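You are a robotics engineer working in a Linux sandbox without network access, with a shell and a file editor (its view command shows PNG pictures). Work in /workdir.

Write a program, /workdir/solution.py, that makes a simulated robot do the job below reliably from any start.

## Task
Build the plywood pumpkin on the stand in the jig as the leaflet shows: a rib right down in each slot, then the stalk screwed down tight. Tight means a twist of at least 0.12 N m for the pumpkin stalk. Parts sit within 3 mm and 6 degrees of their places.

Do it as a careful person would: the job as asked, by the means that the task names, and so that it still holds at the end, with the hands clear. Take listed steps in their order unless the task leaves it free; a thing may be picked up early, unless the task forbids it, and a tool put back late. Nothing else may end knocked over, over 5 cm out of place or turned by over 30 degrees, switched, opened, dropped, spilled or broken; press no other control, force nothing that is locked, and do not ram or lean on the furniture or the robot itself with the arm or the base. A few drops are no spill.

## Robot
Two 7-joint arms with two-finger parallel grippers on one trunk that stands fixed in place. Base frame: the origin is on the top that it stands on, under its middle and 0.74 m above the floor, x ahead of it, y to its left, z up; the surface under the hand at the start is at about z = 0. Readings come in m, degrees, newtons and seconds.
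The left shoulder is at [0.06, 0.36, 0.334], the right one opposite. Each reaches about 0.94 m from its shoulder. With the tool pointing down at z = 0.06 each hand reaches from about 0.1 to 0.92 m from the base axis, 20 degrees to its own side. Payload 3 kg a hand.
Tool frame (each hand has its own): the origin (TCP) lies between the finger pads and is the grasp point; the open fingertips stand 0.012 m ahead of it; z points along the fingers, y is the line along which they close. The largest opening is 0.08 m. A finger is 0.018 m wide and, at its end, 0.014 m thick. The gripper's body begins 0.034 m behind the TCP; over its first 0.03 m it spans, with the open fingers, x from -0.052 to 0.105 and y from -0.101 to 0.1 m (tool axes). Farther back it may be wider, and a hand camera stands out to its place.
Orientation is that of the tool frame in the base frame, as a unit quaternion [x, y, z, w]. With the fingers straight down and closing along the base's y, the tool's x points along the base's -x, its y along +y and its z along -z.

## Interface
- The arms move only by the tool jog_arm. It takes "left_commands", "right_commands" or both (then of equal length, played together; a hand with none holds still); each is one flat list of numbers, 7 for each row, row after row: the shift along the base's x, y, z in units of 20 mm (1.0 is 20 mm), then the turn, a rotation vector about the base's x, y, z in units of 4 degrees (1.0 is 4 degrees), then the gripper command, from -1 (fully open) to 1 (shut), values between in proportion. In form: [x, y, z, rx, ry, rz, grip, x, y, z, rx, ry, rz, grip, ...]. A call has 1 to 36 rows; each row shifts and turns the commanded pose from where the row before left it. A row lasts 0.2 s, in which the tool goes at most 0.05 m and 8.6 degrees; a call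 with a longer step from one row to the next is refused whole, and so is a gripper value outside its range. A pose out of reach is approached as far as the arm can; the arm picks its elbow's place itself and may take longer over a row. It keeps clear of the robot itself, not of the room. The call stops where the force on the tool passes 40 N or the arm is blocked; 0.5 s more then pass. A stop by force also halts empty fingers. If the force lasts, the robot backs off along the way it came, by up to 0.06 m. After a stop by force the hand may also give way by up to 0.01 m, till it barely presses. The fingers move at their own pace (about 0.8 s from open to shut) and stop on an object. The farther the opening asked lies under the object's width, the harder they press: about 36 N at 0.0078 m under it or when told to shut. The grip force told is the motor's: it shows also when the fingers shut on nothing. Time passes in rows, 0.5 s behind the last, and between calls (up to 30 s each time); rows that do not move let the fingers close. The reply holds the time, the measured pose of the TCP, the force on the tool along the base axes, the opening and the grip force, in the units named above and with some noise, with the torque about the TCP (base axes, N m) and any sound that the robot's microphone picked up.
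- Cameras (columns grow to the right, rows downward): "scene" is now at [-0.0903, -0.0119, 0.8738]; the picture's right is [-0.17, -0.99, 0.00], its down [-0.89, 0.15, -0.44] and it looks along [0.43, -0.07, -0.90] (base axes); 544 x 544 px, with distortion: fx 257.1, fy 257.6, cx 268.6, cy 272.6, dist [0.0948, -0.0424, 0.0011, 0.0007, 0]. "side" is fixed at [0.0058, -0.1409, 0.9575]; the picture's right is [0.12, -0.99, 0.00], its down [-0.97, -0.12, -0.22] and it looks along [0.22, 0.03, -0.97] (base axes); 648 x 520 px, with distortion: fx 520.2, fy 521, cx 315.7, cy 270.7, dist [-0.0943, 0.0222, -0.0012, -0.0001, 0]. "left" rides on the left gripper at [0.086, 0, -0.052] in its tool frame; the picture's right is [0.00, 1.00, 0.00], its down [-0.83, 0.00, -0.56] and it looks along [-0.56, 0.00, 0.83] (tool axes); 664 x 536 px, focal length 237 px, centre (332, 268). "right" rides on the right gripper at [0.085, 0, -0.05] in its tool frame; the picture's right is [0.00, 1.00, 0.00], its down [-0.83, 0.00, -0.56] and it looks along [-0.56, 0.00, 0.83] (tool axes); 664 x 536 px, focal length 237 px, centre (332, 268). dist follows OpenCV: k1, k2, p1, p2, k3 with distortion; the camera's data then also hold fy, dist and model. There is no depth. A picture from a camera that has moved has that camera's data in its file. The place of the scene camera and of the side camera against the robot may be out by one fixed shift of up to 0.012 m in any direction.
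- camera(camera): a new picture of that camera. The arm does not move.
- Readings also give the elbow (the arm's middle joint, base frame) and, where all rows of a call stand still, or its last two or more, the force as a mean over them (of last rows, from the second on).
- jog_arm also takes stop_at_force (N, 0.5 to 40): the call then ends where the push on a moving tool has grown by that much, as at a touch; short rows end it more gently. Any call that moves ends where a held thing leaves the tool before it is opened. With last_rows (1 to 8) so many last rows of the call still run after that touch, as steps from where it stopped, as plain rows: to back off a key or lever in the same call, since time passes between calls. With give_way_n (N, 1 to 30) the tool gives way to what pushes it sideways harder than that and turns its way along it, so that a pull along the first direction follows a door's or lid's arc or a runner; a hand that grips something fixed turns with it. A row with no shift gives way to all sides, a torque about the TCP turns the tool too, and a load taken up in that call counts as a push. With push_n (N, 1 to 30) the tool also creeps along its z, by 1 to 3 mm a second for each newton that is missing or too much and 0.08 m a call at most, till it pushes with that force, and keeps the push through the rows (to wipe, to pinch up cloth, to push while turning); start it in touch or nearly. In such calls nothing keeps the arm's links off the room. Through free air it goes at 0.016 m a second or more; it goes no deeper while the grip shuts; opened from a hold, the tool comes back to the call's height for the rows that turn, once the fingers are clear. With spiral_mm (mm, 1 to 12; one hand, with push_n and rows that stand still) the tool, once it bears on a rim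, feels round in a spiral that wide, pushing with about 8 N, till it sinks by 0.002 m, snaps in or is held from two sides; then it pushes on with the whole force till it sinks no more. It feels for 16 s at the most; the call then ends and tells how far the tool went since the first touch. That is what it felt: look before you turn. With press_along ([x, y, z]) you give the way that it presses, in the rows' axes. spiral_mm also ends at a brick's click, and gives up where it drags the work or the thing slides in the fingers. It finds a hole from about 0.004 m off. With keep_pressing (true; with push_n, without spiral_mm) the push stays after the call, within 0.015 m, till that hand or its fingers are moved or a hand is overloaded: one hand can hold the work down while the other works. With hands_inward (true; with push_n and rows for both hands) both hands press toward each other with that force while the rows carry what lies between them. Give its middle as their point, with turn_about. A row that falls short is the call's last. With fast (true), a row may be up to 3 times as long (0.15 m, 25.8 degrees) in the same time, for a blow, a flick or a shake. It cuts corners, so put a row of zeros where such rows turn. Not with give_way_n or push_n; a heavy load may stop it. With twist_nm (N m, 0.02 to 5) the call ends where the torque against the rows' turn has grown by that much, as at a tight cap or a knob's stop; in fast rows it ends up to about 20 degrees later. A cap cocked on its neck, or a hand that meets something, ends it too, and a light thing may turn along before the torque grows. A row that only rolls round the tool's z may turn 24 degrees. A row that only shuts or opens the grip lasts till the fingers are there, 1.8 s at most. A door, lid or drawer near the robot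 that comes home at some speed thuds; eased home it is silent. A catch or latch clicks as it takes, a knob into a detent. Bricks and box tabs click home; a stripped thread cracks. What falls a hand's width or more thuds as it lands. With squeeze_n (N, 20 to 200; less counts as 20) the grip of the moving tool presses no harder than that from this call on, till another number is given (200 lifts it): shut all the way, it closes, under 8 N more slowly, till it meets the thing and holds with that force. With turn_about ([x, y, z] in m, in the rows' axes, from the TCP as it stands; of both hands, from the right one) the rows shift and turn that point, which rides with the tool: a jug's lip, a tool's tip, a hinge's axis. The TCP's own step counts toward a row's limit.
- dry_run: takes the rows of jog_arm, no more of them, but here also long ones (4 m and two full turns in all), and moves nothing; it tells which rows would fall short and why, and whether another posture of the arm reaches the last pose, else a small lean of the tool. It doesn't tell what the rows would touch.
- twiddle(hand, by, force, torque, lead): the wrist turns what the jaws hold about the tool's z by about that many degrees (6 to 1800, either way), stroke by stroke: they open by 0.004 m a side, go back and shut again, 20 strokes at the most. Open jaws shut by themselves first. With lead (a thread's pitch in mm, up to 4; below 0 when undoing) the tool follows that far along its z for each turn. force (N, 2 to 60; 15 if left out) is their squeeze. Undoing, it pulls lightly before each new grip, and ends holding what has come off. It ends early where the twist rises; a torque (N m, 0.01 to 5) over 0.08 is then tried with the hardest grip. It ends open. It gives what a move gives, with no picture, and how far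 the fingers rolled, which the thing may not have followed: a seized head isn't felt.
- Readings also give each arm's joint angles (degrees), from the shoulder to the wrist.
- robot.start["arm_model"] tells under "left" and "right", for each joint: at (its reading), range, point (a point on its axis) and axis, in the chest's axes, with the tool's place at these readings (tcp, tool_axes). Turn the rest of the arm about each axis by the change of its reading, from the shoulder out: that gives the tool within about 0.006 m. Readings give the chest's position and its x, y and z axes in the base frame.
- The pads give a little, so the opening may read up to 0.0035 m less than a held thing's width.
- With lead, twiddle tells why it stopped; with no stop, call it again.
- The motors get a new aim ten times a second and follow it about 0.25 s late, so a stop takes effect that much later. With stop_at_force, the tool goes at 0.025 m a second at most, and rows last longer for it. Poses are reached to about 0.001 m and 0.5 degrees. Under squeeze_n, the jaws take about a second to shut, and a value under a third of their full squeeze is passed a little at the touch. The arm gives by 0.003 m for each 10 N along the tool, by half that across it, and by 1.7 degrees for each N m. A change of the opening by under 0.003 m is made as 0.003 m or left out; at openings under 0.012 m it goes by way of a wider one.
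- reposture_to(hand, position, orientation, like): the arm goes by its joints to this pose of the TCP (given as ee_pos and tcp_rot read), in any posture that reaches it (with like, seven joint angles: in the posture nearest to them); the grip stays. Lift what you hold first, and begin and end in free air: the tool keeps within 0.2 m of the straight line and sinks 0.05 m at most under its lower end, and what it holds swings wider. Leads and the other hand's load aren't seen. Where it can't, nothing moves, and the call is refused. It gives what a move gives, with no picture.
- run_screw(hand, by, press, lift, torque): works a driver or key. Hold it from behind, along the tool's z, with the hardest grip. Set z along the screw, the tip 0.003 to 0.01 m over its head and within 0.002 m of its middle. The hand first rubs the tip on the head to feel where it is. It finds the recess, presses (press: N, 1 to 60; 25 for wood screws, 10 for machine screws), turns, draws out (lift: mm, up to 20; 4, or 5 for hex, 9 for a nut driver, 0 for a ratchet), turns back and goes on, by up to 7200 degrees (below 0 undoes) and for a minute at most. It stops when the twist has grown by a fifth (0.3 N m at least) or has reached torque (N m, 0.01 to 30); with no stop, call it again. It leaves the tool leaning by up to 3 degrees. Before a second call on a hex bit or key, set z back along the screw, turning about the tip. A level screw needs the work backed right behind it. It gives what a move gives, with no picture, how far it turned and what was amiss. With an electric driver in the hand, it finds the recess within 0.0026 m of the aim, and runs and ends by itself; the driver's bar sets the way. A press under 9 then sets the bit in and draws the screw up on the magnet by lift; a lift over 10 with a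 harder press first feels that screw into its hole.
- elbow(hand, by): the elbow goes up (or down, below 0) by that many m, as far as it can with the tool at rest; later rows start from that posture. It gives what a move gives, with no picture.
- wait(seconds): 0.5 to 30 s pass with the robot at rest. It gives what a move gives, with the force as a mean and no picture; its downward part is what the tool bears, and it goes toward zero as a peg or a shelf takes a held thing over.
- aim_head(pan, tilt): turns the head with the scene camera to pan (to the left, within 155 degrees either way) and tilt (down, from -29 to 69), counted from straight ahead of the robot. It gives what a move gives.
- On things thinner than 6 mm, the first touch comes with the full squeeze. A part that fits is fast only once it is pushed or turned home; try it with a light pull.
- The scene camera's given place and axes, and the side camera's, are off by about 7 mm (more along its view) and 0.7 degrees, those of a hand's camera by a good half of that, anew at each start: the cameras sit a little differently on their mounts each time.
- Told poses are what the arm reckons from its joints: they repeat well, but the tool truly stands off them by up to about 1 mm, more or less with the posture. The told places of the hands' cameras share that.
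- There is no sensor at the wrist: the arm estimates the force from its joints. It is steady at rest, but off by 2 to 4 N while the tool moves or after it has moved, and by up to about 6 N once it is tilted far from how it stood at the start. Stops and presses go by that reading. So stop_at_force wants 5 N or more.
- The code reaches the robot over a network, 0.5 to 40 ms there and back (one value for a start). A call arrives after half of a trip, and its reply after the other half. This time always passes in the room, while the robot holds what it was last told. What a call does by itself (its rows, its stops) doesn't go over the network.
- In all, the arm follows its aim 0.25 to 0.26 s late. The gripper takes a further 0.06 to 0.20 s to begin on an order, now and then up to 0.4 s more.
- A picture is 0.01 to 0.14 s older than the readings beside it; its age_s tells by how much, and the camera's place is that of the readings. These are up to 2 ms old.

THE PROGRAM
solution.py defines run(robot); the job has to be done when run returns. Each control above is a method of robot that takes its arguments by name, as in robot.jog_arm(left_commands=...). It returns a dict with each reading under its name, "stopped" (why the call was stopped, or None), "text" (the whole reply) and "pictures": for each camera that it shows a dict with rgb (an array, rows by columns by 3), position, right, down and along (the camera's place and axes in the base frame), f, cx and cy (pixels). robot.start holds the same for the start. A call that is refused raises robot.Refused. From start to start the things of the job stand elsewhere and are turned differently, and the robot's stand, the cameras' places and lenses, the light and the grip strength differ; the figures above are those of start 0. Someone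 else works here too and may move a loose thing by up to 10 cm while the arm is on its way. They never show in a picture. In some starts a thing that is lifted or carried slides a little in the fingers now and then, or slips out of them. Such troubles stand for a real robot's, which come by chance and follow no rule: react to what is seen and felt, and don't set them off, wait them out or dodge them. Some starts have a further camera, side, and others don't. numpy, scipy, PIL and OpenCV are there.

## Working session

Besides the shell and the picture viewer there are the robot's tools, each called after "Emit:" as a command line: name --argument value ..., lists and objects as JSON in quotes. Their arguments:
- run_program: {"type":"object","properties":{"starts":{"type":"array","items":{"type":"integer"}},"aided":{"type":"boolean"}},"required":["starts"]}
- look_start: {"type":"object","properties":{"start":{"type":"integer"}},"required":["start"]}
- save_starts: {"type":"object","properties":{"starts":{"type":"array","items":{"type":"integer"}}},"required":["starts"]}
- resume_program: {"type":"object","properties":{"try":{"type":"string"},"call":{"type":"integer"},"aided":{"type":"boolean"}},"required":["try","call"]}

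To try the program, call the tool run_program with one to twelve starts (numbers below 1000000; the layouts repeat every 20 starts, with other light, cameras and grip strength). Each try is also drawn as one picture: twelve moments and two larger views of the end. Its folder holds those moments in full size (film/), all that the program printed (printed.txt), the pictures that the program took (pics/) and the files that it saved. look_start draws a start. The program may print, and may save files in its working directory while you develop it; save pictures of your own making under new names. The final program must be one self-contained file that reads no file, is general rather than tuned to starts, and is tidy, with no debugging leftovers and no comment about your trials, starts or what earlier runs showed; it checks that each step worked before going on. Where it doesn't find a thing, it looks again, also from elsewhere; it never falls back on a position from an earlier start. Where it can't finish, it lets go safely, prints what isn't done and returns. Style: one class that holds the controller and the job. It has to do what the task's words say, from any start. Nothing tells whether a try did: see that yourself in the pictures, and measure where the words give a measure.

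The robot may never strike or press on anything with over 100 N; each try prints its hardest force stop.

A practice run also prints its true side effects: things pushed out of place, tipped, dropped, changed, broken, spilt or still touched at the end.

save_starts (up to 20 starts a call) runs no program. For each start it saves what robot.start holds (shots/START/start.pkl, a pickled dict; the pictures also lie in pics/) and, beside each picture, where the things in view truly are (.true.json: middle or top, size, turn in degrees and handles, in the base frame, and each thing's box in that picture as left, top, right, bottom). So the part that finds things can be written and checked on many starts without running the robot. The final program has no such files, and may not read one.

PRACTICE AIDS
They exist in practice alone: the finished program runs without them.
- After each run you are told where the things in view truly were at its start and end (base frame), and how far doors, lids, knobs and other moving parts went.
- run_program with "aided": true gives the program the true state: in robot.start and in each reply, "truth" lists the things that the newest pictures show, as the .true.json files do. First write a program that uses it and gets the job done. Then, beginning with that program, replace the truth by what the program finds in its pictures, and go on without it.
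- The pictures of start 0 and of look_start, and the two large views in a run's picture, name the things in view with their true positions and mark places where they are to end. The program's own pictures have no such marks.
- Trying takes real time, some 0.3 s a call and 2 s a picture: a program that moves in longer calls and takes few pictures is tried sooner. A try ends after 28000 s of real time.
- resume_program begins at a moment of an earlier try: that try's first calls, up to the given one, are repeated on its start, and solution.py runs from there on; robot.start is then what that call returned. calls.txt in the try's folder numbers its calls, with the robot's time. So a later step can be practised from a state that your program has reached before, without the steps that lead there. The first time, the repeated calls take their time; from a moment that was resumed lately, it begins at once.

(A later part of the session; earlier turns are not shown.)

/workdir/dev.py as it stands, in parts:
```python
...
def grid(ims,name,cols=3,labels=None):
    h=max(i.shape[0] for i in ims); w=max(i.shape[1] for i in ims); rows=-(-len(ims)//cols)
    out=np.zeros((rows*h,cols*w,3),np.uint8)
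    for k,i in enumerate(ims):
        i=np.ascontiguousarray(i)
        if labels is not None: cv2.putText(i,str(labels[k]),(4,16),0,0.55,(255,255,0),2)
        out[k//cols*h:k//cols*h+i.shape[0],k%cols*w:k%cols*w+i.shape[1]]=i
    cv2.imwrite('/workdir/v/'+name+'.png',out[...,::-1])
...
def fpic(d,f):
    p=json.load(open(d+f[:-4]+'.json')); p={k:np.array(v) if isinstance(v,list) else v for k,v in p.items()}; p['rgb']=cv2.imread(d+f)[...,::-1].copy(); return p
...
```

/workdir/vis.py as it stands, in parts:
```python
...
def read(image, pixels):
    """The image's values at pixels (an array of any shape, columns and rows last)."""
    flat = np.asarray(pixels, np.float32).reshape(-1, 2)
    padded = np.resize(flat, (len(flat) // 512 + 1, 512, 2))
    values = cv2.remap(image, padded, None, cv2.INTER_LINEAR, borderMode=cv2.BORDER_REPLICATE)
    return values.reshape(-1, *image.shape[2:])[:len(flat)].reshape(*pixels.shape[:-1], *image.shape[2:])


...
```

```bash
cd /workdir && grep -n -A26 "def grip(self" ctl.py | grep -v DEV; grep -n -A16 "def lift_out" ctl.py | grep -v DEV; grep -n -A8 "def let_go" ctl.py; awk '$1>=240 && $1<=345 && $4!="dry_run" {printf "%s:%s:%s ", $1,$2,substr($4,1,3)}' runs/063_start262/calls.txt
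```

```text
454:    def grip(self, pose, hold, rim):
455-        """Feels its way on to a part and shuts the fingers. Tells whether the part is in them."""
456-        pick = pose @ hold.pose
457-        self.jaws(hold.opening)
458-        self.feel(backed(pick, 0.03), backed(pick, 0.005), force=9)
459-        if self.is_at(backed(pick, 0.005)):
460-            self.feel(backed(pick, -hold.touch), force=6, step=0.002)
461-            if self.state['stopped']:
462-                self.move(raised(self.tool(), 0.001))
463-        if self.is_at(pick):
464-            self.jaws(0)
465-            if hold.widths[0] < self.reading('gripper_width') < hold.widths[1]:
466-                self.arm.held, self.arm.rim, self.arm.gape = inverse(self.tool()) @ pose, rim, hold.opening
467-                self.last_place = apply(pose, rim.mean(0))
468-                return True
469-            self.jaws(hold.opening)
471-        self.feel(backed(pick, APPROACH), force=12)
472-        return False
473-
474-    def lift_out(self):
475-        """Lifts a gripped part, having drawn it aside if something hangs over it. Tells whether it came free."""
476-        start, things = self.tool(), self.things()
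477-        points = apply(start, np.vstack([hand_points(NARROW)[::3], self.load_points()]))
478-
479-        def cost(aside):
480-            steps = np.vstack([np.linspace(0, aside, 6)[2:], aside + np.arange(0.006, 0.13, 0.006)[:, None] * UP])
474:    def lift_out(self):
475-        """Lifts a gripped part, having drawn it aside if something hangs over it. Tells whether it came free."""
476-        start, things = self.tool(), self.things()
477-        points = apply(start, np.vstack([hand_points(NARROW)[::3], self.load_points()]))
478-
479-        def cost(aside):
480-            steps = np.vstack([np.linspace(0, aside, 6)[2:], aside + np.arange(0.006, 0.13, 0.006)[:, None] * UP])
481-            lacking = (steps[:, 2] / 8).clip(0, 0.005) - clearance(points + steps[:, None], things, 0.005)
482-            return lacking.clip(0).sum() + np.linalg.norm(aside[:2]) / 4
483-
484-        aside = min(np.vstack([0.008 * UP, *(ring(radius, 8, 12) for radius in (12, 25, 40))]), key=cost)
486-        return self.feel(shifted(start, aside), shifted(start, aside + 0.035 * UP), force=12)
487-
488-    def let_go(self, opening):
489-        self.jaws(opening)
490-        self.move(backed(self.tool(), APPROACH), step=0.02)
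488:    def let_go(self, opening):
489-        self.jaws(opening)
490-        self.move(backed(self.tool(), APPROACH), step=0.02)
491-
492-    def drag_plans(self, part, rim, core):
493-        """Ways to press shut fingers on a part, over a point of its core, and draw it to where there is more room."""
494-        space, around, rim, plans = self.space(), self.space(but=part), apply(part.pose, rim), []
495-        tops = apply(part.pose, core)[:, None] + np.arange(0, 0.05, MM)[:, None] * UP
496-        tops = tops[np.arange(len(tops)), (clearance(tops[:, :, None], [part]) > 0.002).argmax(1)]
242:297.3:rep 244:297.3:cam 247:299.4:rep 249:299.4:cam 258:305.5:rep 260:307.0:jog 261:307.0:cam 262:307.9:jog 263:308.8:jog 264:309.5:jog 267:311.1:jog 268:312.6:jog 269:315.7:rep 271:315.7:cam 274:317.7:rep 276:317.7:cam 286:322.0:rep 288:323.3:jog 289:323.3:cam 290:324.1:jog 291:326.6:jog 292:327.7:jog 293:328.6:jog 294:331.4:jog 295:331.4:cam 299:337.9:jog 300:341.1:rep 302:343.0:jog 303:344.9:jog 304:345.8:jog 305:346.9:jog 308:348.6:jog 309:350.0:rep 311:350.0:cam 314:352.6:rep 316:352.6:cam 319:355.3:rep 321:355.3:cam 324:367.2:rep 326:368.5:jog 327:368.5:cam 328:369.3:jog 329:371.8:jog 330:372.9:jog 331:374.0:jog 332:376.8:jog 333:376.8:cam 336:378.6:jog 337:380.0:rep 338:381.3:jog 339:382.4:jog 343:384.5:rep 345:384.5:cam 
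```

```bash
cd /workdir; cat > solution.py <<'EOF'
def run(robot):
    s = robot.start
    print([l[:160] for l in s['text'].split('\n') if not l.startswith(('right_', 'chest', 'head', 'left_j', 'left_el', 'left_tcp', 'left_torque', 'truth'))])
EOF
```

```text
(no output)
```

Emit:
resume_program --try "063_start255" --call 269

```text
start 255: the program ran to its end; ended at 327 s after 0 calls; force stops 0; side effects: none; picture: runs/064_start255/film.png
truly, at the start (base frame, m): pumpkin rib middle [0.3, 0.051, 0.067], turned 90.0 degrees; pumpkin rib middle [0.365, 0.051, 0.067], turned 90.0 degrees; pumpkin rib middle [0.43, 0.051, 0.067], turned 90.0 degrees; pumpkin rib middle [0.3, -0.321, 0.067], turned -90.0 degrees; pumpkin rib middle [0.365, -0.321, 0.067], turned -90.0 degrees; pumpkin rib middle [0.43, -0.321, 0.067], turned -90.0 degrees; pumpkin stalk middle [0.142, -0.16, 0.021], turned -35.0 degrees; pumpkin leaflet middle [0.595, -0.029, 0.133], turned -95.0 degrees; bow-tie wedge middle [0.395, 0.2, 0.007], turned -20.0 degrees; bow-tie wedge middle [0.325, 0.2, 0.007], turned -120.0 degrees; grooved frame rail middle [0.36, 0.27, 0.011], turned 0.0 degrees; slotted oak stand middle [0.365, -0.135, 0.064], turned -90.0 degrees; grooved frame rail middle [0.36, 0.34, 0.011], turned 0.0 degrees
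truly, at the end (base frame, m): pumpkin rib middle [0.323, -0.11, 0.067], turned 150.0 degrees; pumpkin rib middle [0.366, -0.085, 0.067], turned 90.0 degrees; pumpkin rib middle [0.409, -0.11, 0.067], turned 30.0 degrees; pumpkin rib middle [0.322, -0.16, 0.067], turned -150.0 degrees; pumpkin rib middle [0.366, -0.185, 0.067], turned -90.0 degrees; pumpkin rib middle [0.41, -0.16, 0.067], turned -30.0 degrees; pumpkin stalk middle [0.148, -0.169, 0.021], turned -27.0 degrees; slotted oak stand middle [0.366, -0.135, 0.064], turned -90.0 degrees; bow-tie wedge middle [0.325, 0.2, 0.007], turned -120.0 degrees; bow-tie wedge middle [0.395, 0.2, 0.007], turned -20.0 degrees
['t: 327.5', 'left_ee_pos: [0.142, -0.1599, 0.0697]', 'left_contact_force: [-1.2, 1.0, -0.2]', 'left_gripper_width: 0.0', 'left_grip_force: 29.0', "left joints allow a turn about the tool's z of: [260.0, -140.0]", 'stopped in row 10 (left hand): the held thing left the tool; the commanded pose is now the measured one']
```

Emit:
resume_program --try "063_start262" --call 337

```text
start 262: the program ran to its end; ended at 380 s after 0 calls; force stops 0; side effects: none; picture: runs/065_start262/film.png
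truly, at the start (base frame, m): pumpkin rib middle [0.3, 0.051, 0.067], turned 90.0 degrees; pumpkin rib middle [0.365, 0.051, 0.067], turned 90.0 degrees; pumpkin rib middle [0.43, 0.051, 0.067], turned 90.0 degrees; pumpkin rib middle [0.3, -0.321, 0.067], turned -90.0 degrees; pumpkin rib middle [0.365, -0.321, 0.067], turned -90.0 degrees; pumpkin rib middle [0.43, -0.321, 0.067], turned -90.0 degrees; pumpkin stalk middle [0.176, -0.257, 0.021], turned -142.0 degrees; pumpkin leaflet middle [0.589, -0.212, 0.133], turned -86.0 degrees; slotted oak stand middle [0.365, -0.135, 0.064], turned -90.0 degrees; bow-tie wedge middle [0.395, 0.2, 0.007], turned -20.0 degrees; bow-tie wedge middle [0.325, 0.2, 0.007], turned -120.0 degrees; grooved frame rail middle [0.36, 0.27, 0.011], turned 0.0 degrees
truly, at the end (base frame, m): pumpkin rib middle [0.321, -0.111, 0.067], turned 150.0 degrees; pumpkin rib middle [0.364, -0.085, 0.067], turned 90.0 degrees; pumpkin rib middle [0.408, -0.111, 0.067], turned 30.0 degrees; pumpkin rib middle [0.321, -0.161, 0.067], turned -150.0 degrees; pumpkin rib middle [0.365, -0.186, 0.067], turned -90.0 degrees; pumpkin rib middle [0.408, -0.161, 0.067], turned -30.0 degrees; pumpkin stalk middle [0.19, -0.153, 0.021], turned 145.0 degrees; slotted oak stand middle [0.364, -0.136, 0.064], turned -90.0 degrees; pumpkin leaflet middle [0.589, -0.212, 0.133], turned -86.0 degrees; bow-tie wedge middle [0.325, 0.2, 0.007], turned -120.0 degrees
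['t: 380.0', 'left_ee_pos: [0.1802, -0.1517, 0.208]', 'left_contact_force: [-1.4, -2.0, 0.0]', 'left_gripper_width: 0.0', 'left_grip_force: 22.4', 'heard: thud', 'stopped (left hand): the held thing left the tool; the commanded pose is now the measured one']
```

Emit:
resume_program --try "063_start260" --call 287

```text
start 260: the program ran to its end; ended at 345 s after 0 calls; force stops 0; side effects: none; picture: runs/066_start260/film.png
truly, at the start (base frame, m): pumpkin rib middle [0.3, 0.051, 0.067], turned 90.0 degrees; pumpkin rib middle [0.365, 0.051, 0.067], turned 90.0 degrees; pumpkin rib middle [0.43, 0.051, 0.067], turned 90.0 degrees; pumpkin rib middle [0.3, -0.321, 0.067], turned -90.0 degrees; pumpkin rib middle [0.365, -0.321, 0.067], turned -90.0 degrees; pumpkin rib middle [0.43, -0.321, 0.067], turned -90.0 degrees; pumpkin stalk middle [0.17, -0.247, 0.021], turned -78.0 degrees; pumpkin leaflet middle [0.59, -0.081, 0.133], turned -85.0 degrees; slotted oak stand middle [0.365, -0.135, 0.064], turned -90.0 degrees; bow-tie wedge middle [0.395, 0.2, 0.007], turned -20.0 degrees; bow-tie wedge middle [0.325, 0.2, 0.007], turned -120.0 degrees; grooved frame rail middle [0.36, 0.27, 0.011], turned 0.0 degrees; grooved frame rail middle [0.36, 0.34, 0.011], turned 0.0 degrees
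truly, at the end (base frame, m): pumpkin rib middle [0.321, -0.111, 0.067], turned 150.0 degrees; pumpkin rib middle [0.364, -0.086, 0.067], turned 90.0 degrees; pumpkin rib middle [0.407, -0.111, 0.067], turned 30.0 degrees; pumpkin rib middle [0.321, -0.161, 0.067], turned -150.0 degrees; pumpkin rib middle [0.364, -0.186, 0.067], turned -90.0 degrees; pumpkin rib middle [0.408, -0.161, 0.067], turned -30.0 degrees; pumpkin stalk middle [0.198, -0.198, 0.021], turned -84.0 degrees; slotted oak stand middle [0.364, -0.136, 0.064], turned -90.0 degrees; pumpkin leaflet middle [0.59, -0.081, 0.133], turned -85.0 degrees
['t: 344.6', 'left_ee_pos: [0.1717, -0.2439, 0.0282]', 'left_contact_force: [1.4, 1.6, 1.5]', 'left_mean force: [1.48, 1.54, 1.5]', 'left_gripper_width: 0.0', 'left_grip_force: 21.1', "left joints allow a turn about the tool's z of: [30.0, -40.0]"]
```

Emit:
resume_program --try "063_start262" --call 263

```text
start 262: the program ran to its end; ended at 309 s after 0 calls; force stops 0; side effects: none; picture: runs/067_start262/film.png
truly, at the start (base frame, m): pumpkin rib middle [0.3, 0.051, 0.067], turned 90.0 degrees; pumpkin rib middle [0.365, 0.051, 0.067], turned 90.0 degrees; pumpkin rib middle [0.43, 0.051, 0.067], turned 90.0 degrees; pumpkin rib middle [0.3, -0.321, 0.067], turned -90.0 degrees; pumpkin rib middle [0.365, -0.321, 0.067], turned -90.0 degrees; pumpkin rib middle [0.43, -0.321, 0.067], turned -90.0 degrees; pumpkin stalk middle [0.176, -0.257, 0.021], turned -142.0 degrees; pumpkin leaflet middle [0.589, -0.212, 0.133], turned -86.0 degrees; slotted oak stand middle [0.365, -0.135, 0.064], turned -90.0 degrees; bow-tie wedge middle [0.395, 0.2, 0.007], turned -20.0 degrees; bow-tie wedge middle [0.325,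 0.2, 0.007], turned -120.0 degrees; grooved frame rail middle [0.36, 0.27, 0.011], turned 0.0 degrees
truly, at the end (base frame, m): pumpkin rib middle [0.321, -0.111, 0.067], turned 150.0 degrees; pumpkin rib middle [0.364, -0.085, 0.067], turned 90.0 degrees; pumpkin rib middle [0.408, -0.111, 0.067], turned 30.0 degrees; pumpkin rib middle [0.321, -0.161, 0.067], turned -150.0 degrees; pumpkin rib middle [0.365, -0.186, 0.067], turned -90.0 degrees; pumpkin rib middle [0.408, -0.161, 0.067], turned -30.0 degrees; pumpkin stalk middle [0.176, -0.257, 0.021], turned -142.0 degrees; slotted oak stand middle [0.364, -0.136, 0.064], turned -90.0 degrees; pumpkin leaflet middle [0.589, -0.212, 0.133], turned -86.0 degrees
['t: 308.8', 'left_ee_pos: [0.176, -0.2569, 0.0785]', 'left_contact_force: [0.8, -3.5, 0.4]', 'left_gripper_width: 0.044', 'left_grip_force: 0.1', "left hand out of reach, approached as far as the arm can: row 2 (row 2: the arm would meet the robot's body; short by 0.004 m and 0.0 degrees)", "left joints allow a turn about the tool's z of: [0.0, 0.0]"]
```

```bash
cd /workdir && cp keep/063/solution.py solution.py && cmp solution.py runs/063_start250/solution.py && echo restored
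```

```text
restored
```

```bash
cd /workdir && cmp solution.py keep/063/solution.py && cmp solution.py runs/063_start263/solution.py && echo "solution.py is the file of the last 12 tries"; python -c "import solution; print(solution.run)"; grep -c '^class ' solution.py; grep -nE "note\(|DEV|truth|pickle|open\(" solution.py; cat > t70.py <<'EOF'
exec(open('dev.py').read())
def pics(r):
    d=f'/workdir/runs/{r}/pics/'
    return d,sorted((f for f in os.listdir(d) if f.endswith('.png') and not f.startswith('000')),key=lambda f:int(f.split('_')[0]))
ims,labs=[],[]
for r,a,b in (('063_start251',55,66),('063_start261',28,39),('063_start263',27,38)):
    d,fs=pics(r)
    for f in fs[a:b]:
        ims.append(cv2.resize(fpic(d,f)['rgb'][:445],(186,125),interpolation=cv2.INTER_AREA)); labs.append(r[-3:]+':'+f.split('_')[0])
grid(ims,'a',11,labs)
EOF
python t70.py
```

```text
solution.py is the file of the last 12 tries
<function run at 0x7fe1bcd0ae80>
1
```

View /workdir/v/a.png

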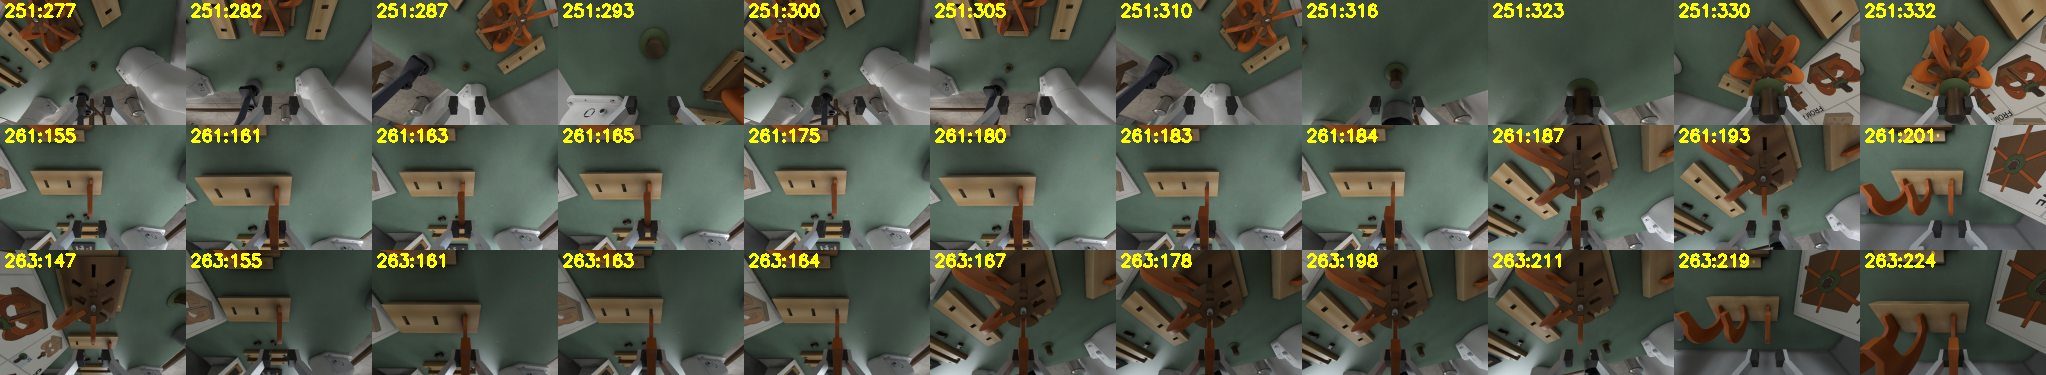

